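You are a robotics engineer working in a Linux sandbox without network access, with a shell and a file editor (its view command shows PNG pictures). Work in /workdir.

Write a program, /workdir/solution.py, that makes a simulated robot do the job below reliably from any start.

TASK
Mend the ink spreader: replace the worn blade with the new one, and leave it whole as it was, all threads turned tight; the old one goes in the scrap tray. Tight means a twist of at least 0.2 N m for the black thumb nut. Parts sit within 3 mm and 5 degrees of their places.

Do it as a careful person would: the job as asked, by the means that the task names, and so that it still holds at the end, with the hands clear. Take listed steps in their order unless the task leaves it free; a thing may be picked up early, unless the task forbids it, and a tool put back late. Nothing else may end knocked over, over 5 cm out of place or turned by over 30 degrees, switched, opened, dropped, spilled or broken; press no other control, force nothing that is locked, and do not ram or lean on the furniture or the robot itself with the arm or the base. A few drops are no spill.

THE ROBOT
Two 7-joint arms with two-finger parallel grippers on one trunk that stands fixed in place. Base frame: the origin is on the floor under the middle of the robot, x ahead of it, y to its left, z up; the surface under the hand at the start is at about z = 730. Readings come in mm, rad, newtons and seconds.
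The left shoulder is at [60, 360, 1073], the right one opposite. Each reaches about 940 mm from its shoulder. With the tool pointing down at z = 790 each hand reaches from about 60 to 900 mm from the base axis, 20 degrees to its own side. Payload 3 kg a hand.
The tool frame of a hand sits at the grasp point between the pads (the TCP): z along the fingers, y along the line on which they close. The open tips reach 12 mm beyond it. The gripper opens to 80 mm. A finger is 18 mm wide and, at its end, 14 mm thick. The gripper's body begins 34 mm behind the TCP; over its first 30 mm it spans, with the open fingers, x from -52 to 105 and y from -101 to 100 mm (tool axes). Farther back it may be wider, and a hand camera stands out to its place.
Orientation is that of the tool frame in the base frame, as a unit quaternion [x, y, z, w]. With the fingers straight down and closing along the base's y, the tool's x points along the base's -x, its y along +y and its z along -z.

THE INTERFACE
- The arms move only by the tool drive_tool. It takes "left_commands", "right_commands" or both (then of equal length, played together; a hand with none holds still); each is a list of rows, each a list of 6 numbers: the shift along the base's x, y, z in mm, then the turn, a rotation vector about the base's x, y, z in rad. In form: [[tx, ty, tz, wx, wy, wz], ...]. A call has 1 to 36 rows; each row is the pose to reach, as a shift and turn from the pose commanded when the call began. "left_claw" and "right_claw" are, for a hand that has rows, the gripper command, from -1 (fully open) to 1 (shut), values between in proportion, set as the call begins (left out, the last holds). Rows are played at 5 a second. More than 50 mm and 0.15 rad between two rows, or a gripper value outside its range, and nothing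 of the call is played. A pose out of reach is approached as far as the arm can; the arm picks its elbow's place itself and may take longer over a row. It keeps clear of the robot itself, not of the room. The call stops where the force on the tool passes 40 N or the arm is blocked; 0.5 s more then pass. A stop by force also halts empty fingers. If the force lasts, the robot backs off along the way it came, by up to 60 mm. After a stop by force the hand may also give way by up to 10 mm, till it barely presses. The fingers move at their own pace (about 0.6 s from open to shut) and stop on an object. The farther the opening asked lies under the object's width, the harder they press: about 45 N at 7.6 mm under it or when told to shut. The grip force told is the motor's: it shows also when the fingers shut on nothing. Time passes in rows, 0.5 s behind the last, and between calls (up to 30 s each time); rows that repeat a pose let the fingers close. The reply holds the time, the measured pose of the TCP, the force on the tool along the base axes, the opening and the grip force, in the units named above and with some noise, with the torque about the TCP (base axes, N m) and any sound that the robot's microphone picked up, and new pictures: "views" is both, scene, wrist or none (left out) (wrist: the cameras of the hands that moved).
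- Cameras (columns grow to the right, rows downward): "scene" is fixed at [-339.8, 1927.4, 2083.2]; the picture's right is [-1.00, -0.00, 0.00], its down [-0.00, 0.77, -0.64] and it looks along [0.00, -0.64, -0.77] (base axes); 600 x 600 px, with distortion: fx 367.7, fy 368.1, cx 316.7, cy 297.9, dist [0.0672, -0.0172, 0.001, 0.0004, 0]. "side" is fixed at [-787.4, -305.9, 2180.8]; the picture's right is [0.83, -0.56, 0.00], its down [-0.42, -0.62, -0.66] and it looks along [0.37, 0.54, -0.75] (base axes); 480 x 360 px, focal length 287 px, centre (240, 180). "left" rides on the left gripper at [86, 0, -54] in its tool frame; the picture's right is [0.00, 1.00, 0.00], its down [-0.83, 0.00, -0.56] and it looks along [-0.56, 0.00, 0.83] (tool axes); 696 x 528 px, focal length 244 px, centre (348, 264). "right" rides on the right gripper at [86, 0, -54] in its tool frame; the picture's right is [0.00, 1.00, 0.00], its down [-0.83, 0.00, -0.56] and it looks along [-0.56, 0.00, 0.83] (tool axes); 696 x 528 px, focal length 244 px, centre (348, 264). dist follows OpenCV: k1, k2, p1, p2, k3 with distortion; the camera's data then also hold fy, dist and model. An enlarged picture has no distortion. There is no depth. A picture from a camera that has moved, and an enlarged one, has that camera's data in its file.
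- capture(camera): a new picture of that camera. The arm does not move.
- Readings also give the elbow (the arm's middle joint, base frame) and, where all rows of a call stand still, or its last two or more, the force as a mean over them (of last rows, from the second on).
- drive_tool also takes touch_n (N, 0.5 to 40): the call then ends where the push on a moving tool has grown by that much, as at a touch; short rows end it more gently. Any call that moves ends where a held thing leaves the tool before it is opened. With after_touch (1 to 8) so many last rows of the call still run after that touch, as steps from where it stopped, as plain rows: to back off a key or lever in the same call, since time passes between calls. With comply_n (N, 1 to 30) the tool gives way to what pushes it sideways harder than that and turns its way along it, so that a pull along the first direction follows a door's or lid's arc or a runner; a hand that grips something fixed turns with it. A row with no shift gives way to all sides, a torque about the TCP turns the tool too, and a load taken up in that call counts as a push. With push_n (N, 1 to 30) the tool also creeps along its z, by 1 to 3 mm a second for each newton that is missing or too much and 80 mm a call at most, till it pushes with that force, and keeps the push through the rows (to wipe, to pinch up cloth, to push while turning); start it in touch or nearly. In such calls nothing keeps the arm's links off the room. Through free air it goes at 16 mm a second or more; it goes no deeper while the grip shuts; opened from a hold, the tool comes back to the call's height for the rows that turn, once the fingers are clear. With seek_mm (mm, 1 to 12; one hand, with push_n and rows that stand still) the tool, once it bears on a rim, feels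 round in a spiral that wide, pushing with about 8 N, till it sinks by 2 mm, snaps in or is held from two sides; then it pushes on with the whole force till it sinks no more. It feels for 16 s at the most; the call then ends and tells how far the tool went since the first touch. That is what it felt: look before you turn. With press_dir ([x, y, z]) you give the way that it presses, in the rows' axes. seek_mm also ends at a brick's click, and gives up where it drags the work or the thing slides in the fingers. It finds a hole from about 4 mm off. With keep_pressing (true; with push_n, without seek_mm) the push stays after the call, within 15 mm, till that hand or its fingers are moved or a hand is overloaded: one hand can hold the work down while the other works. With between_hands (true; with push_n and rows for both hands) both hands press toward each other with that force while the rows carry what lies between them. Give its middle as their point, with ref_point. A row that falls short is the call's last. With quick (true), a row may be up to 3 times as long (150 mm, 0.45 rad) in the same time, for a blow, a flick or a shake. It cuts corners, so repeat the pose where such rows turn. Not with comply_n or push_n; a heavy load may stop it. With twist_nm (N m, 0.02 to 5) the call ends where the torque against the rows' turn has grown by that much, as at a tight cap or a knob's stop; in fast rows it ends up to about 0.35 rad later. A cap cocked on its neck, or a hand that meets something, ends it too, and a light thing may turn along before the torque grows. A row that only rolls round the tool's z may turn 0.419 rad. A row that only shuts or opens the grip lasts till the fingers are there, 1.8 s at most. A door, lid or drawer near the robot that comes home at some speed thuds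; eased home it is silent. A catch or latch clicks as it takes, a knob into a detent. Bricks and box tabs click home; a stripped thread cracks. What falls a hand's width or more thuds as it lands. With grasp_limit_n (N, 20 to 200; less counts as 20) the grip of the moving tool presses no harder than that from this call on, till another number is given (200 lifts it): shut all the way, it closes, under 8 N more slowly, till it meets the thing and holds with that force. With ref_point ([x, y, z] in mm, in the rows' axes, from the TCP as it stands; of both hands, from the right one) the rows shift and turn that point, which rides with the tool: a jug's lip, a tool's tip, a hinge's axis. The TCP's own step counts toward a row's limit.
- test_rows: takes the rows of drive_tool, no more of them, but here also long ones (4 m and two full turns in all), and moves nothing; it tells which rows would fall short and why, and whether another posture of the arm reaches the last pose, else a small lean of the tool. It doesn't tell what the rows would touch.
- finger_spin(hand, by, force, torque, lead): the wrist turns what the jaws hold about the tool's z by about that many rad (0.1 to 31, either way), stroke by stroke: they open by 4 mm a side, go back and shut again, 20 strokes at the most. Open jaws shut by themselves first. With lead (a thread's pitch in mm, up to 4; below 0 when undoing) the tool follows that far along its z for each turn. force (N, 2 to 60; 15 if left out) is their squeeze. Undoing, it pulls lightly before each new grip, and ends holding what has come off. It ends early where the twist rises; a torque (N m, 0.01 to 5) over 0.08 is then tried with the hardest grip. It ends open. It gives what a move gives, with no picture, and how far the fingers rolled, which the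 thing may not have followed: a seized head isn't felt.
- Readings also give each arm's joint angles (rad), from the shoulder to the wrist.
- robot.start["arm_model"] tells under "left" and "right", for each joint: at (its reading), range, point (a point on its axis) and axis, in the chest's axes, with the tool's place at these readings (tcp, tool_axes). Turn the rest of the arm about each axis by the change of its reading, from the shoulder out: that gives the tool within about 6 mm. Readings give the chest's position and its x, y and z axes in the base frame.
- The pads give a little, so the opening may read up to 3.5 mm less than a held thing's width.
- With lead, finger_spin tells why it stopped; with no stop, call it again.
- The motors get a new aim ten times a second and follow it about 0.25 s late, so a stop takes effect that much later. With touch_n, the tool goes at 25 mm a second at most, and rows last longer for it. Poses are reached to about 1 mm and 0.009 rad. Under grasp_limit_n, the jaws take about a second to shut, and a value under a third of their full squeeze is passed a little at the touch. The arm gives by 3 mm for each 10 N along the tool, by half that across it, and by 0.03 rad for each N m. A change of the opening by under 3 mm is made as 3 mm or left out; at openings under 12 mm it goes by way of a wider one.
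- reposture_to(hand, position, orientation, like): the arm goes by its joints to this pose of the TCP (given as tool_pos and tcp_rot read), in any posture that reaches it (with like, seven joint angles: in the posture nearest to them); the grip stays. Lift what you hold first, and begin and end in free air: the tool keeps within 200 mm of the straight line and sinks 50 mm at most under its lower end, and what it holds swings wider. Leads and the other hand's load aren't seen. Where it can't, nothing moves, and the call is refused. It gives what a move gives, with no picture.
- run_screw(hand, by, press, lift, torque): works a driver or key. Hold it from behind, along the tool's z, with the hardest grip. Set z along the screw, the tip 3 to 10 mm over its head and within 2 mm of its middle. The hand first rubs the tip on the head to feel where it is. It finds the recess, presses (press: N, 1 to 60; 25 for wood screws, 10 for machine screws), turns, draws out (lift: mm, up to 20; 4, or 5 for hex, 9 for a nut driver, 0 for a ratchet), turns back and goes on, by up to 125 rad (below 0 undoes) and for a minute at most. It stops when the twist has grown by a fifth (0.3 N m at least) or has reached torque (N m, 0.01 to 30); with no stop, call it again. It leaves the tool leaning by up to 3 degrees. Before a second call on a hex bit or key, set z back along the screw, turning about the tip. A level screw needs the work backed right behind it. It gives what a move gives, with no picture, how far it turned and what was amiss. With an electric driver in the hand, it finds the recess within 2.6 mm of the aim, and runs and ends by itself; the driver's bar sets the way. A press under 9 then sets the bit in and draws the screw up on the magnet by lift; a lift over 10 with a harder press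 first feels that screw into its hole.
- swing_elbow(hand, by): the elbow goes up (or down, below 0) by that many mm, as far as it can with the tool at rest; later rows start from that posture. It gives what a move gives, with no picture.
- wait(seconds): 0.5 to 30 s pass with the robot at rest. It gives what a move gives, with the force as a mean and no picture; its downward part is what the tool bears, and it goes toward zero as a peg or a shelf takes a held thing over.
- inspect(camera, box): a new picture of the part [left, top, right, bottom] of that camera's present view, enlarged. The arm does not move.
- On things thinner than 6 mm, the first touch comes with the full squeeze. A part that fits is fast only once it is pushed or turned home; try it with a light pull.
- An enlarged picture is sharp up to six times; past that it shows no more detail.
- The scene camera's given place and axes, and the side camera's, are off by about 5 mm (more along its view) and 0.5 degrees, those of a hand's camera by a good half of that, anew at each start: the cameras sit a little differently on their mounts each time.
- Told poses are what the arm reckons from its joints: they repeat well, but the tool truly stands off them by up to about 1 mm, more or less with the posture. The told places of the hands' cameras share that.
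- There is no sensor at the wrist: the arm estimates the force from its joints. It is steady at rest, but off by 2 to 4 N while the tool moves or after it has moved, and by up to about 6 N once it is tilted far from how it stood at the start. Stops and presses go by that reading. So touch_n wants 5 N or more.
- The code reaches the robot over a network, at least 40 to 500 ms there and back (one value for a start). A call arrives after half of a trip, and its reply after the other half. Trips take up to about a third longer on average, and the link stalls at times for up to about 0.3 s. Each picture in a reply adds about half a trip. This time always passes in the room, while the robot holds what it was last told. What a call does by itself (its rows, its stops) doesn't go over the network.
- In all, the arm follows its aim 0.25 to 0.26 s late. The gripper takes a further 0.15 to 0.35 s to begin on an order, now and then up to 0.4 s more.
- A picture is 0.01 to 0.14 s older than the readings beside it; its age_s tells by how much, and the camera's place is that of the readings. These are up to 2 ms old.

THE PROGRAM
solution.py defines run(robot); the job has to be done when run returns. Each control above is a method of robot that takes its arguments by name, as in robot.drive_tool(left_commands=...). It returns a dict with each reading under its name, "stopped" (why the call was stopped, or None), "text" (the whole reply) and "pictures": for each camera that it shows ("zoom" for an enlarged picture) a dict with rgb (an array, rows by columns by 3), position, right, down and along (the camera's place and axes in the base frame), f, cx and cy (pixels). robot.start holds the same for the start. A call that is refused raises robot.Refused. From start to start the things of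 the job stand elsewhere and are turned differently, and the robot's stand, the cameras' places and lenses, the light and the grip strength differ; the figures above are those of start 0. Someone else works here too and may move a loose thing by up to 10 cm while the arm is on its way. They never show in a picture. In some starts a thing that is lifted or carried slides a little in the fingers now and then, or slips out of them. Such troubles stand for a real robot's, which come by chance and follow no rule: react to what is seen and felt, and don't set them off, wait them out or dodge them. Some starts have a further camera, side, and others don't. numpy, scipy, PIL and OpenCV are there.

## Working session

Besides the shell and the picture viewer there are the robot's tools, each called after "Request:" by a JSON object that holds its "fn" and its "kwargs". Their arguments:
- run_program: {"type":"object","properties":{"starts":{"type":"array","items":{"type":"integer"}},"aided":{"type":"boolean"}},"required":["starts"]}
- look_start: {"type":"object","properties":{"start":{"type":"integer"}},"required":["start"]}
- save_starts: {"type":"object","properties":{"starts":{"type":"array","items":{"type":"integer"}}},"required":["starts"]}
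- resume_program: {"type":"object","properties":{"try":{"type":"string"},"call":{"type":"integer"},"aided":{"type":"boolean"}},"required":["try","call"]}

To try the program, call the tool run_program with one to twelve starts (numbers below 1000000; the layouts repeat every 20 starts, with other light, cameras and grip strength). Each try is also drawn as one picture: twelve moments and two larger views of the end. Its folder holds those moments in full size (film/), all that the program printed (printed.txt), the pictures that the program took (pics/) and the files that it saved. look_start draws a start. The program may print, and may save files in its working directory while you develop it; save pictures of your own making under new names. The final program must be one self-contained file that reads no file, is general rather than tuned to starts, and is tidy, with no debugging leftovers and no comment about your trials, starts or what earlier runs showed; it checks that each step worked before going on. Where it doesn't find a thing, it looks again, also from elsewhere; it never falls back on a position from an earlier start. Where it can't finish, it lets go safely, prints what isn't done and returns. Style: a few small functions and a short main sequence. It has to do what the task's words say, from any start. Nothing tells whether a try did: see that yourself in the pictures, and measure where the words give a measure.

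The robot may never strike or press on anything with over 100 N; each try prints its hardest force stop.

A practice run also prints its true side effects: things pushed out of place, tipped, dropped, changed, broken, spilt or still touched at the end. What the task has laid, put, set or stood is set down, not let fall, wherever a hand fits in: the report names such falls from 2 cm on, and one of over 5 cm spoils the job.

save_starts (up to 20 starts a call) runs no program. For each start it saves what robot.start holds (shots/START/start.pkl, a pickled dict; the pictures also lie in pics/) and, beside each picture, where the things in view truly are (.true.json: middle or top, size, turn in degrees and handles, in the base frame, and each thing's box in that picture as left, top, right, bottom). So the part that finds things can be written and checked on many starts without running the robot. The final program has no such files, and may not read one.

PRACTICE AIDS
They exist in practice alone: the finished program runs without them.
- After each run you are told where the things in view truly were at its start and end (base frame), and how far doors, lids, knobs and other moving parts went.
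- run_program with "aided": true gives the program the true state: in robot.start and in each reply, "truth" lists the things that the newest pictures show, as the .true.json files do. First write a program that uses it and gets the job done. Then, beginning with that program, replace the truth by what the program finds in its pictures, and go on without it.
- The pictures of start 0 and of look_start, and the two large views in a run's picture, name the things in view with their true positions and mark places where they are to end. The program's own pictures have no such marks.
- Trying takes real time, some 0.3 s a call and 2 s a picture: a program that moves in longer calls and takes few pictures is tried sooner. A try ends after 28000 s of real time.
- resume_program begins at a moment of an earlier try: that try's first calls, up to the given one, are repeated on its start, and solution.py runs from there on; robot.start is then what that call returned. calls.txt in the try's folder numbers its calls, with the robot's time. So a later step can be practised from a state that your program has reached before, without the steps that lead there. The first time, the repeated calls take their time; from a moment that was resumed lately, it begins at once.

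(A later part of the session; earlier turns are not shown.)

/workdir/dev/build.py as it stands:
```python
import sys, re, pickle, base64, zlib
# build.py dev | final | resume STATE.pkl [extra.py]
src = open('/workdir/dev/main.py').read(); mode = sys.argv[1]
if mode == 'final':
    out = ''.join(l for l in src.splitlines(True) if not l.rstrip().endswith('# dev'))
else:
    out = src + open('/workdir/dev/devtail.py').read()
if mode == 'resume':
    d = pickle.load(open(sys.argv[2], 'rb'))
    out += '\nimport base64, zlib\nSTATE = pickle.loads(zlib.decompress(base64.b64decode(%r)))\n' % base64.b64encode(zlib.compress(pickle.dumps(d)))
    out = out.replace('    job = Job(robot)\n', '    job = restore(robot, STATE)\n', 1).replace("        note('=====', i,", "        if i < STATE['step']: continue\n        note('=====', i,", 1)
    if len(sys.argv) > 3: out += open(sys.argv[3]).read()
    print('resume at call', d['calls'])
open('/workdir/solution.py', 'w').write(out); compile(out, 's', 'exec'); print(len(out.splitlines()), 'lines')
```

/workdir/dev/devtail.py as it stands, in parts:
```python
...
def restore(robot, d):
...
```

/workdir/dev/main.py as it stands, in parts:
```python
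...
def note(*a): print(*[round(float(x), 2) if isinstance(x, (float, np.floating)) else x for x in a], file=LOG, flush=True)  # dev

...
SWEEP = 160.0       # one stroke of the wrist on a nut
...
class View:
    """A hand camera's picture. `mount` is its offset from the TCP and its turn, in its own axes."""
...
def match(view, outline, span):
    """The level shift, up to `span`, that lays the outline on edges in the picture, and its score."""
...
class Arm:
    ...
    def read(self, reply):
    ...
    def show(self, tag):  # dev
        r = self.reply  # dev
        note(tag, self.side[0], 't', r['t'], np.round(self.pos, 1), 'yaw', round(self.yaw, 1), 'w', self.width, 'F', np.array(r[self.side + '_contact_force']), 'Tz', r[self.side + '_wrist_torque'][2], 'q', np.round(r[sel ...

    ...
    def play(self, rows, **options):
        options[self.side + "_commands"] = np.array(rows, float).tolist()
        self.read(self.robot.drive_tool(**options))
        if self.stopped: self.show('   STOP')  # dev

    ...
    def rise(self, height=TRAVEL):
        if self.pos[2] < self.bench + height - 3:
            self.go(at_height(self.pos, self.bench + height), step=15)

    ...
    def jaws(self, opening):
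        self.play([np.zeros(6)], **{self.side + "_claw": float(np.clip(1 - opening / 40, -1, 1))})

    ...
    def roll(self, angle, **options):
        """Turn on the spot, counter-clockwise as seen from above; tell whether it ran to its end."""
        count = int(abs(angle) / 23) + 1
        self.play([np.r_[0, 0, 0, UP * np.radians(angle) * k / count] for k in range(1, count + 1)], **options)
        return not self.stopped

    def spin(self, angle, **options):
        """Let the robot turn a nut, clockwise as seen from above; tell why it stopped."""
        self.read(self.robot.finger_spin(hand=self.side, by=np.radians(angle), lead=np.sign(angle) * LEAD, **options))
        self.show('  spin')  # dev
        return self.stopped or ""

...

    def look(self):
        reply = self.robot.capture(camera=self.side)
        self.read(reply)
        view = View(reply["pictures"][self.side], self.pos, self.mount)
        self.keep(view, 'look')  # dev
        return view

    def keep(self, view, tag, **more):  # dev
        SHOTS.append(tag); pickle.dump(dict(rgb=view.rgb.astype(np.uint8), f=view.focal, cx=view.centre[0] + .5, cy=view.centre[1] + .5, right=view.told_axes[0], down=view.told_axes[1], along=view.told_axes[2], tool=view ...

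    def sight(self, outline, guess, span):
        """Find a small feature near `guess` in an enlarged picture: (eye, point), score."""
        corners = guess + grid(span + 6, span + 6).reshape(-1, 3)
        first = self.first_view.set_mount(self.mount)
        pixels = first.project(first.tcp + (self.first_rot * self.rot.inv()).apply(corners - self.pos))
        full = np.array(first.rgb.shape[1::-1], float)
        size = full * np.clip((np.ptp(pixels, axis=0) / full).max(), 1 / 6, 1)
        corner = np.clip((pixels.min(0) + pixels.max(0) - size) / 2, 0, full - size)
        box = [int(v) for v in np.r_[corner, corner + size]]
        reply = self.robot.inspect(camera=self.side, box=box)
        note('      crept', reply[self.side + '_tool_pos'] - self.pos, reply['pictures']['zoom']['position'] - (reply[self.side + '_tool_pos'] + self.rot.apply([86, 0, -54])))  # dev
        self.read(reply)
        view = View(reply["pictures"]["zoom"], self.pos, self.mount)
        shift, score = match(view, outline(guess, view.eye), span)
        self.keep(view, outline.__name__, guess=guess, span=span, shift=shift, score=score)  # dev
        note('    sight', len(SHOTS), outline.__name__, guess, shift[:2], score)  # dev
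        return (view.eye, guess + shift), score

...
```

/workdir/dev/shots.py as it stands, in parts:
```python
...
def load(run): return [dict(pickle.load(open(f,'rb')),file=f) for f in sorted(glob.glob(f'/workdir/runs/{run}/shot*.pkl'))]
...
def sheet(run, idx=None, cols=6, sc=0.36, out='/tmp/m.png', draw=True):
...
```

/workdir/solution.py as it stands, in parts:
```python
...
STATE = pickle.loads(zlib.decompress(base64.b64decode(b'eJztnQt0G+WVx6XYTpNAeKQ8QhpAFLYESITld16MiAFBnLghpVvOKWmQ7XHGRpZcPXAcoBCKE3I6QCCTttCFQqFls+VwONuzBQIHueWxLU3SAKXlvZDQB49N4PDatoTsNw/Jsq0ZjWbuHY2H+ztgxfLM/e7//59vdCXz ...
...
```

```bash
cd /workdir; ls runs/009_start7/pics | head -50 | tr '\n' ' '; python3 - <<'EOF'
import sys,glob,json; sys.path.insert(0,'dev')
from shots import *
np.set_printoptions(suppress=True, precision=2, linewidth=200)
S=load('009_start7'); J=[json.load(open(f)) for f in sorted(glob.glob('runs/009_start7/pics/*.json')) if 'true' not in f]
print(len(S),len(J)); print(J[-1])
for s,j in zip(S,J[-len(S):]):
    A=np.array([s['right'],s['down'],s['along']])
    d=np.array(j['position'])-s['tool']
    print(s['file'][-7:-4],s['side'][0],s['tag'][:4],A@d, 'base', d-s['mount'][:3]@A, s['right'], np.abs(np.array(j['right'])-s['right']).max())
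EOF
```

```text
345_zoom.json 345_zoom.png 350_zoom.json 350_zoom.png 351_zoom.json 351_zoom.png 352_zoom.json 352_zoom.png 355_left.json 355_left.png 359_zoom.json 359_zoom.png 360_zoom.json 360_zoom.png 361_zoom.json 361_zoom.png 370_left.json 370_left.png 375_zoom.json 375_zoom.png 376_zoom.json 376_zoom.png 377_zoom.json 377_zoom.png 380_left.json 380_left.png 384_zoom.json 384_zoom.png 385_zoom.json 385_zoom.png 386_zoom.json 386_zoom.png 397_zoom.json 397_zoom.png 398_zoom.json 398_zoom.png 399_zoom.json 399_zoom.png 405_zoom.json 405_zoom.png 406_zoom.json 406_zoom.png 407_zoom.json 407_zoom.png 415_zoom.json 415_zoom.png 416_zoom.json 416_zoom.png 417_zoom.json 417_zoom.png 31 32
{'position': [731.0, -94.9, 862.0], 'right': [-0.8193, -0.5733, 0.0091], 'down': [-0.4688, 0.679, 0.5648], 'along': [-0.3299, 0.4585, -0.8252], 'f': 1462.4, 'cx': 330.0, 'cy': -342.0, 'age_s': 0.03}
035 l stud [ -0.   -41.95 -94.05] base [ 0.16  2.73 -2.62] [1. 0. 0.] 0.0
036 l stud [ -0.02 -41.95 -94.2 ] base [ 0.13  2.82 -2.49] [1. 0. 0.] 0.0
037 l stud [ -0.11 -41.95 -94.2 ] base [ 0.04  2.82 -2.49] [1. 0. 0.] 0.0
038 l look [  1.15 -41.06 -93.2 ] base [-1.51  1.27 -2.84] [-0.    1.   -0.01] 0.0
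039 l hole [  0.08 -41.36 -93.8 ] base [ 0.22  2.11 -2.49] [1. 0. 0.] 0.0
040 l hole [  0.08 -41.31 -93.89] base [ 0.22  2.11 -2.39] [1. 0. 0.] 0.0
041 l hole [  0.08 -41.31 -93.89] base [ 0.22  2.11 -2.39] [1. 0. 0.] 0.0
042 l look [ -0.21 -41.46 -93.45] base [-0.06  1.99 -2.84] [1. 0. 0.] 0.0
043 l stud [ -0.15 -41.5  -93.92] base [-0.02  2.28 -2.48] [ 1.    0.01 -0.  ] 0.0
044 l stud [ -0.23 -41.58 -93.97] base [-0.1   2.38 -2.48] [ 1.    0.01 -0.  ] 0.0
045 l stud [ -0.24 -41.58 -93.98] base [-0.11  2.37 -2.48] [ 1.    0.01 -0.  ] 0.0
046 l look [  1.03 -41.08 -93.89] base [-1.93  1.18 -2.26] [-0.    1.   -0.01] 0.0
047 l hole [ -0.15 -41.45 -93.72] base [ 0.02  2.12 -2.62] [ 1.   -0.    0.01] 0.0
048 l hole [ -0.26 -41.44 -93.71] base [-0.08  2.12 -2.61] [ 1.   -0.    0.01] 0.0
049 l hole [ -0.16 -41.38 -93.79] base [ 0.02  2.12 -2.51] [ 1.   -0.    0.01] 0.0
050 l hole [ -0.34 -41.19 -93.94] base [-0.19  2.02 -2.3 ] [ 1.    0.01 -0.  ] 0.0
051 l hole [ -0.34 -41.2  -93.93] base [-0.2   2.03 -2.31] [ 1.    0.01 -0.  ] 0.0
052 l hole [ -0.34 -41.19 -93.93] base [-0.2   2.03 -2.3 ] [ 1.    0.01 -0.  ] 0.0
053 l hole [  0.15 -41.55 -94.02] base [ 0.28  2.37 -2.43] [ 1.  0. -0.] 0.0
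054 l hole [  0.15 -41.55 -94.01] base [ 0.3   2.38 -2.43] [ 1.  0. -0.] 0.0
055 l hole [  0.04 -41.55 -94.01] base [ 0.18  2.38 -2.43] [ 1.  0. -0.] 0.0
056 l hole [ -0.42 -41.5  -93.86] base [-0.29  2.22 -2.54] [ 1.    0.01 -0.  ] 0.0
057 l hole [ -0.42 -41.42 -93.79] base [-0.3   2.13 -2.54] [ 1.    0.01 -0.  ] 0.0
058 l hole [ -0.43 -41.42 -93.79] base [-0.31  2.13 -2.54] [ 1.    0.01 -0.  ] 0.0
059 r stud [ -0.27 -40.78 -93.27] base [-0.43 -2.81  1.93] [-1.  0.  0.] 0.0
060 r stud [ -0.01 -40.23 -93.31] base [-0.69 -2.38  2.26] [-1.  0.  0.] 0.0
061 r stud [ -0.01 -40.23 -93.32] base [-0.68 -2.37  2.27] [-1.  0.  0.] 0.0
062 r look [  0.44 -40.33 -93.19] base [-2.4   1.13  2.11] [-0.  1.  0.] 0.0
063 r ring [  0.28 -40.06 -93.29] base [-2.21  0.99  2.35] [ 0.  1. -0.] 0.0
064 r ring [  0.47 -40.08 -93.49] base [-2.34  1.15  2.51] [-0.  1. -0.] 0.0
065 r ring [ -0.46 -40.54 -94.29] base [ 1.67 -2.74  2.89] [-0.82 -0.57  0.01] 0.0
```

```bash
cd /workdir; python3 - <<'EOF'
s=open('dev/main.py').read()
def rep(a,b):
    global s
    assert s.count(a)==1,(s.count(a),a); s=s.replace(a,b)
def between(a,b,new):
    global s
    i=s.index(a); j=s.index(b,i); s=s[:i]+new+s[j:]
between("    def look(self):","    def keep(self",'''    def look(self, box=None):
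        """A picture, or an enlarged part of one, taken once the hand has come to rest."""
        self.read(self.robot.wait(seconds=0.5))
        if box:
            return View(self.robot.inspect(camera=self.side, box=box)["pictures"]["zoom"], self.pos, self.mount)
        view = View(self.robot.capture(camera=self.side)["pictures"][self.side], self.pos, self.mount)
        self.keep(view, 'look')  # dev
        return view

''')
between("        box = [int(v) for v in np.r_[corner","        shift, score = match(view, outline(guess",'''        view = self.look([int(v) for v in np.r_[corner, corner + size]])
''')
open('dev/main.py','w').write(s)
EOF
python3 dev/build.py resume runs/009_start7/state99.pkl /tmp/x.py
```

```text
resume at call 405
916 lines
```

Request:
{"fn": "resume_program", "kwargs": {"try": "009_start7", "call": 405}}

```text
start 7: the program ran to its end; ended at 888 s after 95 calls; force stops 0; side effects: none; picture: runs/011_start7/film.png
truly, at the start (base frame, mm): new blade middle [585.0, -196.0, 734.0], turned -6.0 degrees; long clamp bar middle [681.0, 40.0, 768.0], turned -90.0 degrees; black thumb nut middle [681.0, 105.0, 780.0], turned -90.0 degrees; black thumb nut middle [681.0, 40.0, 780.0], turned -90.0 degrees; black thumb nut middle [681.0, -25.0, 780.0], turned -90.0 degrees; worn blade middle [668.0, 40.0, 758.0], turned -90.0 degrees; blade scrap top [742.0, 346.0, 734.0], turned -75.0 degrees; red lock middle [545.0, 540.0, 740.0], turned -75.0 degrees; drop block middle [650.0, 490.0, 742.0], turned -100.0 degrees; scrap tray middle [742.0, 346.0, 742.0], turned -75.0 degrees; squeegee handle middle [715.0, 40.0, 760.0], turned -90.0 degrees
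truly, at the end (base frame, mm): new blade middle [668.0, 41.0, 758.0], turned -90.0 degrees; long clamp bar middle [681.0, 39.0, 768.0], turned -90.0 degrees; black thumb nut middle [589.0, 97.0, 737.0], turned -3.0 degrees; black thumb nut middle [564.0, 43.0, 737.0], turned -21.0 degrees; black thumb nut middle [680.0, -25.0, 780.0], turned -66.0 degrees; worn blade middle [742.0, 347.0, 738.0], turned 16.0 degrees; blade scrap top [743.0, 347.0, 734.0], turned -75.0 degrees; squeegee handle middle [715.0, 40.0, 760.0], turned -90.0 degrees; squeegee leaflet middle [1003.0, 42.0, 863.0], turned -89.0 degrees; red lock middle [545.0, 540.0, 740.0], turned -75.0 degrees; drop block middle [650.0, 490.0, 742.0], turned -100.0 degrees; scrap tray middle [743.0, 347.0, 742.0], turned -75.0 degrees; letter r block middle [545.0, 650.0, 742.0], turned -165.0 degrees
```

```bash
cd /workdir; cut -c1-1200 runs/011_start7/log.txt | grep -v sight
```

```text
start ring z 793.25 side [-0.27 -0.19]
push roll r t 723.4 [681.1 -25.1 793.8] yaw 84.7 w 26.6 F [ 0.2 -1.2  6.2] Tz -0.15 q [ 0.5 -0.   1.5 -1. ]  
push roll r t 725.0 [681.  -25.  793.7] yaw 44.3 w 26.6 F [-1.3 -0.7  3.5] Tz -0.04 q [ 0.6 -0.1  1.5 -0.4]  
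push roll r t 726.7 [681.  -24.8 793.6] yaw 4.2 w 26.6 F [-1.8 -1.3  6.1] Tz 0.07 q [ 0.7 -0.2  1.5  0.3]  
push roll r t 728.3 [681.  -24.6 793.6] yaw -35.6 w 26.6 F [ 0.8 -1.4  4.7] Tz 0.01 q [ 0.8 -0.4  1.5  0.9]  
after 160 ring z 793.46 side [-0.11 -0.16]
pull r t 731.4 [681.  -24.6 793.6] yaw -35.4 w 26.6 F [ 2.8  0.2 -1.3] Tz 0.0 q [ 0.8 -0.4  1.5  0.9]  
pulled ring z 793.44 side [-0.19 -0.28]
back r t 734.1 [681.1 -24.7 793.6] yaw -35.4 w 26.6 F [ 2.3 -0.2 -2.1] Tz 0.02 q [ 0.8 -0.4  1.5  0.9]  
open ring z 793.4 side [-0.14 -0.2 ]
open back ring z 792.79 side [-0.19 -0.13]
stroke r t 743.6 [681.5 -25.1 794.4] yaw -35.7 w 25.9 F [ 1.4 -0.9  0.4] Tz 0.03 q [ 0.8 -0.3  1.5  0.9]  
stroke 0 ring z 792.02 side [-0.03 -0.02]
stroke r t 752.9 [681.2 -24.9 793.5] yaw -35.0 w 26.6 F [-0.2 -3.4  0.8] Tz -0.05 q [ 0.8 -0.4  1.5  0.9]  
stroke 1 ring z 792.08 side [-0.44 -0.32]
stroke r t 763.1 [681.2 -24.8 793.2] yaw -34.6 w 26.2 F [ 0.3 -1.1 -0.4] Tz -0.19 q [ 0.8 -0.3  1.5  0.9]  
stroke 2 ring z 791.56 side [-0.04 -0.03]
stroke r t 773.9 [681.7 -25.5 793.2] yaw -35.1 w 26.2 F [-0.9 -1.8  1.1] Tz -0.14 q [ 0.8 -0.4  1.5  0.9]  
stroke 3 ring z 790.37 side [-0.2  -0.14]
stroke r t 783.9 [681.6 -26.1 792.6] yaw -35.2 w 26.6 F [ 0.4 -3.5  0.5] Tz -0.06 q [ 0.8 -0.3  1.5  0.9]  
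stroke 4 ring z 790.75 side [-0.41 -0.29]
stroke r t 793.0 [681.6 -25.  792.3] yaw -35.3 w 26.2 F [ 0.3 -1.8  1.4] Tz -0.18 q [ 0.8 -0.4  1.5  0.9]  
stroke 5 ring z 789.77 side [0.1  0.07]
stroke r t 802.9 [681.5 -25.5 792.1] yaw -34.9 w 26.2 F [ 0.7 -0.4  0.2] Tz -0.12 q [ 0.8 -0.3  1.5  0.9]  
stroke 6 ring z 789.58 side [-0.31 -0.22]
   STOP r t 813.9 [681.7 -24.9 790.7] yaw 23.9 w 26.6 F [-0.3 -0.7  0.4] Tz -0.03 q [ 0.6 -0.2  1.5 -0. ] stopped in row 5 (right hand): the torque grew by the amount asked 
stroke r t 813.9 [681.7 -24.9 790.7] yaw 23.9 w 26.6 F [-0.3 -0.7  0.4] Tz -0.03 q [ 0.6 -0.2  1.5 -0. ] stopped in row 5 (right hand): the torque grew by the amount asked 
stroke 7 ring z 789.28 side [0.02 0.02]
  spin r t 829.4 [681.3 -24.7 790.2] yaw -34.7 w 41.6 F [ 1.6  0.4 -0.4] Tz -0.01 q [ 0.7 -0.2  1.5  1. ]  ['fingers rolled: 2.793', 'strokes: 2']
spin ring z 790.37 side [-0.22 -0.32]
  spin r t 842.0 [681.3 -25.8 789.4] yaw -35.0 w 41.6 F [ 0.1  0.2 -0.1] Tz -0.19 q [ 0.6 -0.2  1.5  1. ]  ['fingers rolled: 2.793', 'strokes: 2']
spin ring z 789.13 side [-0.38 -0.57]
  spin r t 854.9 [680.5 -25.2 789.6] yaw -35.2 w 42.2 F [0.3 0.2 0.5] Tz -0.28 q [ 0.6 -0.1  1.5  1. ]  ['fingers rolled: 2.793', 'strokes: 2']
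spin ring z 788.95 side [-0.56 -0.81]
  spin r t 868.6 [681.1 -25.6 788.8] yaw -34.8 w 41.0 F [ 0.2 -1.3  0. ] Tz -0.13 q [ 0.6 -0.1  1.5  1. ]  ['fingers rolled: 2.793', 'strokes: 2']
spin ring z 788.96 side [-0.51 -0.75]
  spin r t 882.7 [681.6 -25.1 789.2] yaw -35.2 w 41.9 F [ 0.3 -0.3 -0.1] Tz 0.07 q [ 0.6 -0.1  1.5  1. ]  ['fingers rolled: 2.793', 'strokes: 2']
spin ring z 788.98 side [-0.54 -0.77]
```

```bash
cd /workdir; tail -32 runs/011_start7/calls.txt | tr '\n' ';'; cat > /tmp/x.py <<'EOF'

def _run(robot):
    job = restore(robot, STATE); arm = job.arms[1]; nut = arm.load
    arm.read(robot.wait(seconds=0.5)); arm.show('begin')
    def full(tag): note(tag, arm.reply['text'].replace('\n', ' | ')[:900])
    arm.roll(100 - arm.yaw); arm.jaws(0); arm.read(robot.wait(seconds=0.5)); arm.show('gripped')
    for i in range(40):
        arm.roll(-8); a = arm.reply['right_wrist_torque'][2]; arm.read(robot.wait(seconds=0.5)); note(i, round(arm.yaw, 1), arm.width, a, arm.reply['right_wrist_torque'][2], arm.reply['right_grasp_force'], [l for l in arm.reply['text'].split('\n') if 'sound' in l] or '')
        if abs(arm.reply['right_wrist_torque'][2]) > 0.7 or arm.yaw < -50: break
    arm.jaws(40); arm.show('open'); arm.rise()
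EOF
python3 dev/build.py resume runs/009_start7/state99.pkl /tmp/x.py
```

```text
469 806.9 s drive_tool;470 808.0 s wait;471 808.2 s inspect;472 809.5 s drive_tool;473 811.5 s drive_tool;474 813.9 s drive_tool;475 815.1 s drive_tool;476 816.9 s drive_tool;477 818.1 s wait;478 818.2 s inspect;479 819.5 s drive_tool;480 829.4 s finger_spin;481 830.5 s wait;482 830.7 s inspect;483 833.0 s drive_tool;484 842.0 s finger_spin;485 843.2 s wait;486 843.4 s inspect;487 845.9 s drive_tool;488 854.9 s finger_spin;489 856.1 s wait;490 856.3 s inspect;491 858.6 s drive_tool;492 868.6 s finger_spin;493 869.7 s wait;494 869.9 s inspect;495 872.2 s drive_tool;496 882.7 s finger_spin;497 883.9 s wait;498 884.1 s inspect;499 886.4 s drive_tool;500 887.6 s drive_tool;resume at call 405
903 lines
```

Request:
{"fn": "resume_program", "kwargs": {"try": "011_start7", "call": 499}}

```text
start 7: the program ran to its end; ended at 933 s after 44 calls; force stops 0; side effects: none; picture: runs/012_start7/film.png
truly, at the start (base frame, mm): new blade middle [585.0, -196.0, 734.0], turned -6.0 degrees; long clamp bar middle [681.0, 40.0, 768.0], turned -90.0 degrees; black thumb nut middle [681.0, 105.0, 780.0], turned -90.0 degrees; black thumb nut middle [681.0, 40.0, 780.0], turned -90.0 degrees; black thumb nut middle [681.0, -25.0, 780.0], turned -90.0 degrees; worn blade middle [668.0, 40.0, 758.0], turned -90.0 degrees; blade scrap top [742.0, 346.0, 734.0], turned -75.0 degrees; red lock middle [545.0, 540.0, 740.0], turned -75.0 degrees; drop block middle [650.0, 490.0, 742.0], turned -100.0 degrees; scrap tray middle [742.0, 346.0, 742.0], turned -75.0 degrees; squeegee handle middle [715.0, 40.0, 760.0], turned -90.0 degrees
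truly, at the end (base frame, mm): new blade middle [669.0, 40.0, 758.0], turned -90.0 degrees; long clamp bar middle [681.0, 39.0, 768.0], turned -90.0 degrees; black thumb nut middle [589.0, 97.0, 737.0], turned -3.0 degrees; black thumb nut middle [564.0, 43.0, 737.0], turned -21.0 degrees; black thumb nut middle [681.0, -25.0, 780.0], turned -93.0 degrees; worn blade middle [742.0, 347.0, 738.0], turned 16.0 degrees; blade scrap top [743.0, 347.0, 734.0], turned -75.0 degrees; squeegee handle middle [715.0, 40.0, 760.0], turned -90.0 degrees; squeegee leaflet middle [1003.0, 42.0, 863.0], turned -89.0 degrees; red lock middle [545.0, 540.0, 740.0], turned -75.0 degrees; drop block middle [650.0, 490.0, 742.0], turned -100.0 degrees; scrap tray middle [743.0, 347.0, 742.0], turned -75.0 degrees; letter r block middle [545.0, 650.0, 742.0], turned -165.0 degrees
```

```bash
cd /workdir; cut -c1-1200 runs/012_start7/log.txt | grep -v sight
```

```text
begin r t 887.5 [681.4 -25.6 788.7] yaw 125.0 w 41.9 F [-0.2 -0.2 -0.6] Tz 0.01 q [ 0.2  0.4  1.5 -1.4]  
gripped r t 891.5 [681.4 -25.5 788.9] yaw 100.1 w 25.9 F [1.6 0.9 0.1] Tz -0.36 q [ 0.2  0.3  1.5 -1.1]  
0 92.3 25.9 0.2 0.01 44.7 
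1 84.7 25.9 0.28 0.1 44.9 
2 76.9 25.9 0.22 0.15 44.5 
3 68.7 26.2 0.44 0.27 44.1 
4 60.5 26.6 0.44 0.24 44.9 
5 52.1 26.2 0.12 -0.03 45.2 
6 44.5 25.9 0.2 -0.02 45.5 
7 36.6 26.2 0.16 -0.1 44.9 
8 28.7 26.6 0.13 0.2 44.8 
9 20.1 26.2 0.11 -0.04 44.5 
10 12.5 25.9 0.19 -0.02 44.8 
11 4.4 26.2 0.38 -0.01 45.3 
12 -3.7 26.6 0.28 0.01 44.6 
13 -11.9 26.2 0.06 -0.1 45.5 
14 -19.3 25.9 0.37 0.03 45.0 
15 -27.7 26.6 0.39 0.29 45.1 
16 -35.7 26.6 -0.07 -0.29 44.9 
17 -44.0 26.2 -0.01 -0.23 45.3 
18 -51.4 26.2 0.36 0.15 45.2 
open r t 931.7 [681.6 -25.  789.1] yaw -52.0 w 40.0 F [ 0.  -0.5  0.1] Tz -0.21 q [ 0.6 -0.2  1.5  1.3]  
```

```bash
cd /workdir; cat > /tmp/x.py <<'EOF'

def _run(robot):
    job = restore(robot, STATE); arm = job.arms[1]; nut = arm.load
    arm.read(robot.wait(seconds=0.5)); arm.show('begin')
    def full(tag): note(tag, arm.reply['text'].replace('\n', ' | ')[:300])
    n = 0
    for i in range(7):
        why = arm.spin(SWEEP, force=60, torque=0.3)
        arm.roll(125 - arm.yaw); n += bool(why)
        if n == 1: break
    arm.rise()
    arm.look()
EOF
python3 dev/build.py resume runs/009_start7/state99.pkl /tmp/x.py
```

```text
resume at call 405
905 lines
```

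Request:
{"fn": "resume_program", "kwargs": {"try": "011_start7", "call": 479}}

```text
start 7: the program ran to its end; ended at 870 s after 12 calls; force stops 0; side effects: none; picture: runs/013_start7/film.png
truly, at the start (base frame, mm): new blade middle [585.0, -196.0, 734.0], turned -6.0 degrees; long clamp bar middle [681.0, 40.0, 768.0], turned -90.0 degrees; black thumb nut middle [681.0, 105.0, 780.0], turned -90.0 degrees; black thumb nut middle [681.0, 40.0, 780.0], turned -90.0 degrees; black thumb nut middle [681.0, -25.0, 780.0], turned -90.0 degrees; worn blade middle [668.0, 40.0, 758.0], turned -90.0 degrees; blade scrap top [742.0, 346.0, 734.0], turned -75.0 degrees; red lock middle [545.0, 540.0, 740.0], turned -75.0 degrees; drop block middle [650.0, 490.0, 742.0], turned -100.0 degrees; scrap tray middle [742.0, 346.0, 742.0], turned -75.0 degrees; squeegee handle middle [715.0, 40.0, 760.0], turned -90.0 degrees
truly, at the end (base frame, mm): new blade middle [668.0, 40.0, 758.0], turned -90.0 degrees; long clamp bar middle [681.0, 39.0, 768.0], turned -89.0 degrees; black thumb nut middle [589.0, 97.0, 737.0], turned -3.0 degrees; black thumb nut middle [564.0, 43.0, 737.0], turned -21.0 degrees; black thumb nut middle [681.0, -25.0, 780.0], turned -68.0 degrees; worn blade middle [742.0, 347.0, 738.0], turned 16.0 degrees; blade scrap top [743.0, 347.0, 734.0], turned -75.0 degrees; squeegee handle middle [715.0, 40.0, 760.0], turned -90.0 degrees; squeegee leaflet middle [1003.0, 42.0, 863.0], turned -89.0 degrees; red lock middle [545.0, 540.0, 740.0], turned -75.0 degrees; drop block middle [650.0, 490.0, 742.0], turned -100.0 degrees; scrap tray middle [743.0, 347.0, 742.0], turned -75.0 degrees; letter r block middle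 [545.0, 650.0, 742.0], turned -165.0 degrees
```

```bash
cd /workdir; cut -c1-1200 runs/013_start7/log.txt | grep -v sight
```

```text
begin r t 820.7 [681.8 -25.5 790.6] yaw 125.2 w 37.8 F [ 0.1 -2.  -1. ] Tz 0.03 q [ 0.3  0.2  1.5 -1.6]  
  spin r t 829.2 [681.6 -25.3 790.6] yaw -34.8 w 41.0 F [0.  0.  0.1] Tz -0.07 q [ 0.7 -0.2  1.5  1. ]  ['fingers rolled: 2.793', 'strokes: 2']
  spin r t 839.4 [682.2 -26.7 790.7] yaw -35.0 w 41.3 F [-0.4  0.1 -0.7] Tz -0.07 q [ 0.6 -0.2  1.5  1. ]  ['fingers rolled: 2.793', 'strokes: 2']
  spin r t 849.8 [681.7 -26.  789.6] yaw -34.9 w 41.6 F [ 0.8 -0.9  0.7] Tz -0.16 q [ 0.6 -0.1  1.5  1. ]  ['fingers rolled: 2.793', 'strokes: 2']
  spin r t 865.9 [681.6 -25.5 790.4] yaw 95.8 w 41.0 F [ 0.4 -1.1  0.7] Tz -0.18 q [ 0.3  0.3  1.5 -1. ] the twist at the wrist rose to the torque asked for ['fingers rolled: 0.192', 'strokes: 2']
```

```bash
cd /workdir; tail -4 runs/013_start7/calls.txt; cat > /tmp/x.py <<'EOF'

def _run(robot):
    job = restore(robot, STATE); arm = job.arms[1]; nut = arm.load
    arm.read(robot.wait(seconds=0.5)); arm.show('begin')
    def yaw():
        r = robot.capture(camera='right'); return [(t['centre'], t['yaw']) for t in r['truth'] if 'black' in t['name'] and t['centre'][2] > 770]
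    note(yaw())
    for tw in (0.2, 0.25, 0.3, 0.35, 0.4, 0.5, 0.6, 0.8, 1.0):
        arm.roll(125 - arm.yaw); arm.jaws(0); arm.read(robot.wait(seconds=0.5)); y0 = arm.yaw
        arm.play([[0, 0, 0, 0, 0, -0.04 * k] for k in range(1, 31)], twist_nm=tw); arm.show('tw %.2f' % tw)
        note('   rolled', y0 - arm.yaw, yaw()); arm.jaws(38)
    arm.rise()
EOF
python3 dev/build.py resume runs/009_start7/state99.pkl /tmp/x.py
```

```text
488 867.0 s drive_tool
489 868.3 s drive_tool
490 869.5 s wait
491 869.7 s capture
resume at call 405
905 lines
```

Request:
{"fn": "resume_program", "kwargs": {"try": "013_start7", "call": 488, "aided": true}}

```text
start 7: the program ran to its end; ended at 950 s after 57 calls; force stops 0; side effects: none; picture: runs/014_start7/film.png
truly, at the start (base frame, mm): new blade middle [585.0, -196.0, 734.0], turned -6.0 degrees; long clamp bar middle [681.0, 40.0, 768.0], turned -90.0 degrees; black thumb nut middle [681.0, 105.0, 780.0], turned -90.0 degrees; black thumb nut middle [681.0, 40.0, 780.0], turned -90.0 degrees; black thumb nut middle [681.0, -25.0, 780.0], turned -90.0 degrees; worn blade middle [668.0, 40.0, 758.0], turned -90.0 degrees; blade scrap top [742.0, 346.0, 734.0], turned -75.0 degrees; red lock middle [545.0, 540.0, 740.0], turned -75.0 degrees; drop block middle [650.0, 490.0, 742.0], turned -100.0 degrees; scrap tray middle [742.0, 346.0, 742.0], turned -75.0 degrees; squeegee handle middle [715.0, 40.0, 760.0], turned -90.0 degrees
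truly, at the end (base frame, mm): new blade middle [668.0, 41.0, 758.0], turned -90.0 degrees; long clamp bar middle [681.0, 40.0, 768.0], turned -90.0 degrees; black thumb nut middle [589.0, 97.0, 737.0], turned -3.0 degrees; black thumb nut middle [564.0, 43.0, 737.0], turned -21.0 degrees; black thumb nut middle [680.0, -24.0, 780.0], turned -93.0 degrees; worn blade middle [742.0, 347.0, 738.0], turned 16.0 degrees; blade scrap top [743.0, 347.0, 734.0], turned -75.0 degrees; squeegee handle middle [715.0, 40.0, 760.0], turned -90.0 degrees; squeegee leaflet middle [1003.0, 42.0, 863.0], turned -89.0 degrees; red lock middle [545.0, 540.0, 740.0], turned -75.0 degrees; drop block middle [650.0, 490.0, 742.0], turned -100.0 degrees; scrap tray middle [743.0, 347.0, 742.0], turned -75.0 degrees; letter r block middle [545.0, 650.0, 742.0], turned -165.0 degrees
```

```bash
cd /workdir; cut -c1-1200 runs/014_start7/log.txt | grep -v 'sight\|STOP'
```

```text
begin r t 868.2 [681.7 -25.1 789.9] yaw 125.1 w 41.0 F [-0.1  0.4 -0.7] Tz -0.18 q [ 0.2  0.4  1.5 -1.5]  
[([681.0, -25.0, 780.0], -68.0)]
tw 0.20 r t 872.6 [681.6 -25.  789.9] yaw 124.1 w 25.9 F [-0.9 -2.7  2.1] Tz -0.14 q [ 0.2  0.4  1.5 -1.4] stopped in row 3 (right hand): the torque grew by the amount asked 
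   rolled 1.02 [([682.0, -25.0, 780.0], -70.0)]
tw 0.25 r t 878.5 [681.3 -24.9 789.8] yaw 123.7 w 25.9 F [ 2.  -0.5 -0.1] Tz -0.1 q [ 0.2  0.4  1.5 -1.4] stopped in row 3 (right hand): the torque grew by the amount asked 
   rolled 1.38 [([681.0, -25.0, 780.0], -71.0)]
tw 0.30 r t 884.3 [681.1 -24.7 789.8] yaw 123.5 w 25.9 F [ 0.2 -0.7  1.1] Tz -0.32 q [ 0.2  0.4  1.5 -1.4] stopped in row 3 (right hand): the torque grew by the amount asked 
   rolled 1.54 [([681.0, -25.0, 780.0], -71.0)]
tw 0.35 r t 893.0 [680.6 -24.3 790. ] yaw 108.9 w 25.9 F [ 0.4 -0.2 -0.4] Tz -0.15 q [ 0.2  0.3  1.5 -1.2] stopped in row 8 (right hand): the torque grew by the amount asked 
   rolled 16.46 [([680.0, -24.0, 780.0], -83.0)]
tw 0.40 r t 900.9 [680.8 -23.9 790.2] yaw 110.1 w 25.9 F [ 1.3  0.9 -0.1] Tz -0.09 q [ 0.2  0.3  1.5 -1.2] stopped in row 8 (right hand): the torque grew by the amount asked 
   rolled 15.12 [([680.0, -24.0, 780.0], -84.0)]
tw 0.50 r t 908.7 [680.7 -23.9 790.4] yaw 111.2 w 25.9 F [ 1.  -3.1  0.6] Tz 0.11 q [ 0.2  0.3  1.5 -1.2] stopped in row 7 (right hand): the torque grew by the amount asked 
   rolled 13.53 [([680.0, -24.0, 780.0], -84.0)]
tw 0.60 r t 916.9 [680.9 -23.9 790.6] yaw 107.5 w 25.9 F [-0.5 -1.7  0.5] Tz 0.03 q [ 0.2  0.3  1.5 -1.2] stopped in row 9 (right hand): the torque grew by the amount asked 
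   rolled 17.48 [([681.0, -25.0, 780.0], -85.0)]
tw 0.80 r t 931.6 [681.6 -24.2 790.8] yaw 56.9 w 26.6 F [ 4.5 -1.2  0.4] Tz 0.04 q [ 0.4  0.2  1.5 -0.4]  
   rolled 68.1 [([680.0, -24.0, 780.0], -90.0)]
tw 1.00 r t 945.8 [681.6 -24.  790.4] yaw 56.7 w 26.6 F [ 4.7 -2.2  0.3] Tz 0.43 q [ 0.4  0.2  1.5 -0.4]  
   rolled 68.1 [([680.0, -24.0, 780.0], -93.0)]
```

```bash
cd /workdir; python3 -c "
import sys; sys.path.insert(0,'/workdir/dev')
from shots import *; sheet('007_start7',[14,15,16,20],2,0.9)"; cut -c1-200 runs/007_start12/log.txt | grep 'calibrated\|row\|orange\|oblong'
```

```text
   row Row(middle=array([581. ,  37. , 788.2]), along=array([0., 1., 0.])) 0.21
     orange 0.62
   row Row(middle=array([579.5,  41. , 788.2]), along=array([-0.01,  1.  ,  0.  ])) 0.18
     orange 0.63
    oblong 2 new blade [441. -77. 739.] 93.5 0.94
    oblong 2 new blade [441. -76. 739.] 93.5 0.96
    oblong 2 scrap tray [531. 241. 755.] 20.0 0.94
    oblong 2 scrap tray [554.6 210.2 755. ] 38.5 0.67
   STOP l t 32.0 [581.5 106.1 800.4] yaw -0.3 w 0.0 F [ 0.2 -0.1  0.5] Tz 0.04 q [0.3 0.2 2.1 0.6] stopped in row 9 (left hand): the force on the tool changed by as much as was asked; the commanded po
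calibrated left 730.2 [1.94 0.51 1.1 ] [-0.15 -0.07  0.02] Row(middle=array([580.85,  40.3 , 788.4 ]), along=array([-0.,  1.,  0.])) 0.22 12
   STOP r t 65.0 [580.8 -24.6 799.9] yaw -0.1 w 0.0 F [0.3 1.4 0.9] Tz 0.05 q [0.5 0.1 1.9 0.6] stopped in row 9 (right hand): the force on the tool changed by as much as was asked; the commanded pose
calibrated right 729.7 [-0.05 -1.92  1.3 ] [ 0.18 -0.05 -0.04] Row(middle=array([580.39,  40.79, 787.9 ]), along=array([-0.01,  1.  ,  0.  ])) 0.22 12
   STOP r t 187.9 [457.8  92.8 744.2] yaw 0.0 w 26.7 F [-2.1  1.3  0.9] Tz 0.07 q [0.7 0.1 2.  1. ] stopped in row 10 (right hand): the force on the tool changed by as much as was asked; the commanded
  parked r t 187.9 [457.8  92.8 744.2] yaw 0.0 w 26.7 F [-2.1  1.3  0.9] Tz 0.07 q [0.7 0.1 2.  1. ] stopped in row 10 (right hand): the force on the tool changed by as much as was asked; the commande
   STOP l t 313.8 [423.5 316.9 745.4] yaw 0.1 w 26.5 F [-0.4  0.2  0.3] Tz -0.08 q [ 0.2 -0.   2.7 -0.2] stopped in row 10 (left hand): the force on the tool changed by as much as was asked; the comma
  parked l t 313.8 [423.5 316.9 745.4] yaw 0.1 w 26.5 F [-0.4  0.2  0.3] Tz -0.08 q [ 0.2 -0.   2.7 -0.2] stopped in row 10 (left hand): the force on the tool changed by as much as was asked; the comm
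   STOP l t 438.9 [ 495.5 -242.6  745.3] yaw -0.1 w 26.2 F [ 0.9 -0.8  1. ] Tz 0.07 q [ 1.  -0.1  1.2  0.9] stopped in row 10 (left hand): the force on the tool changed by as much as was asked; the co
  parked l t 438.9 [ 495.5 -242.6  745.3] yaw -0.1 w 26.2 F [ 0.9 -0.8  1. ] Tz 0.07 q [ 1.  -0.1  1.2  0.9] stopped in row 10 (left hand): the force on the tool changed by as much as was asked; the c
```

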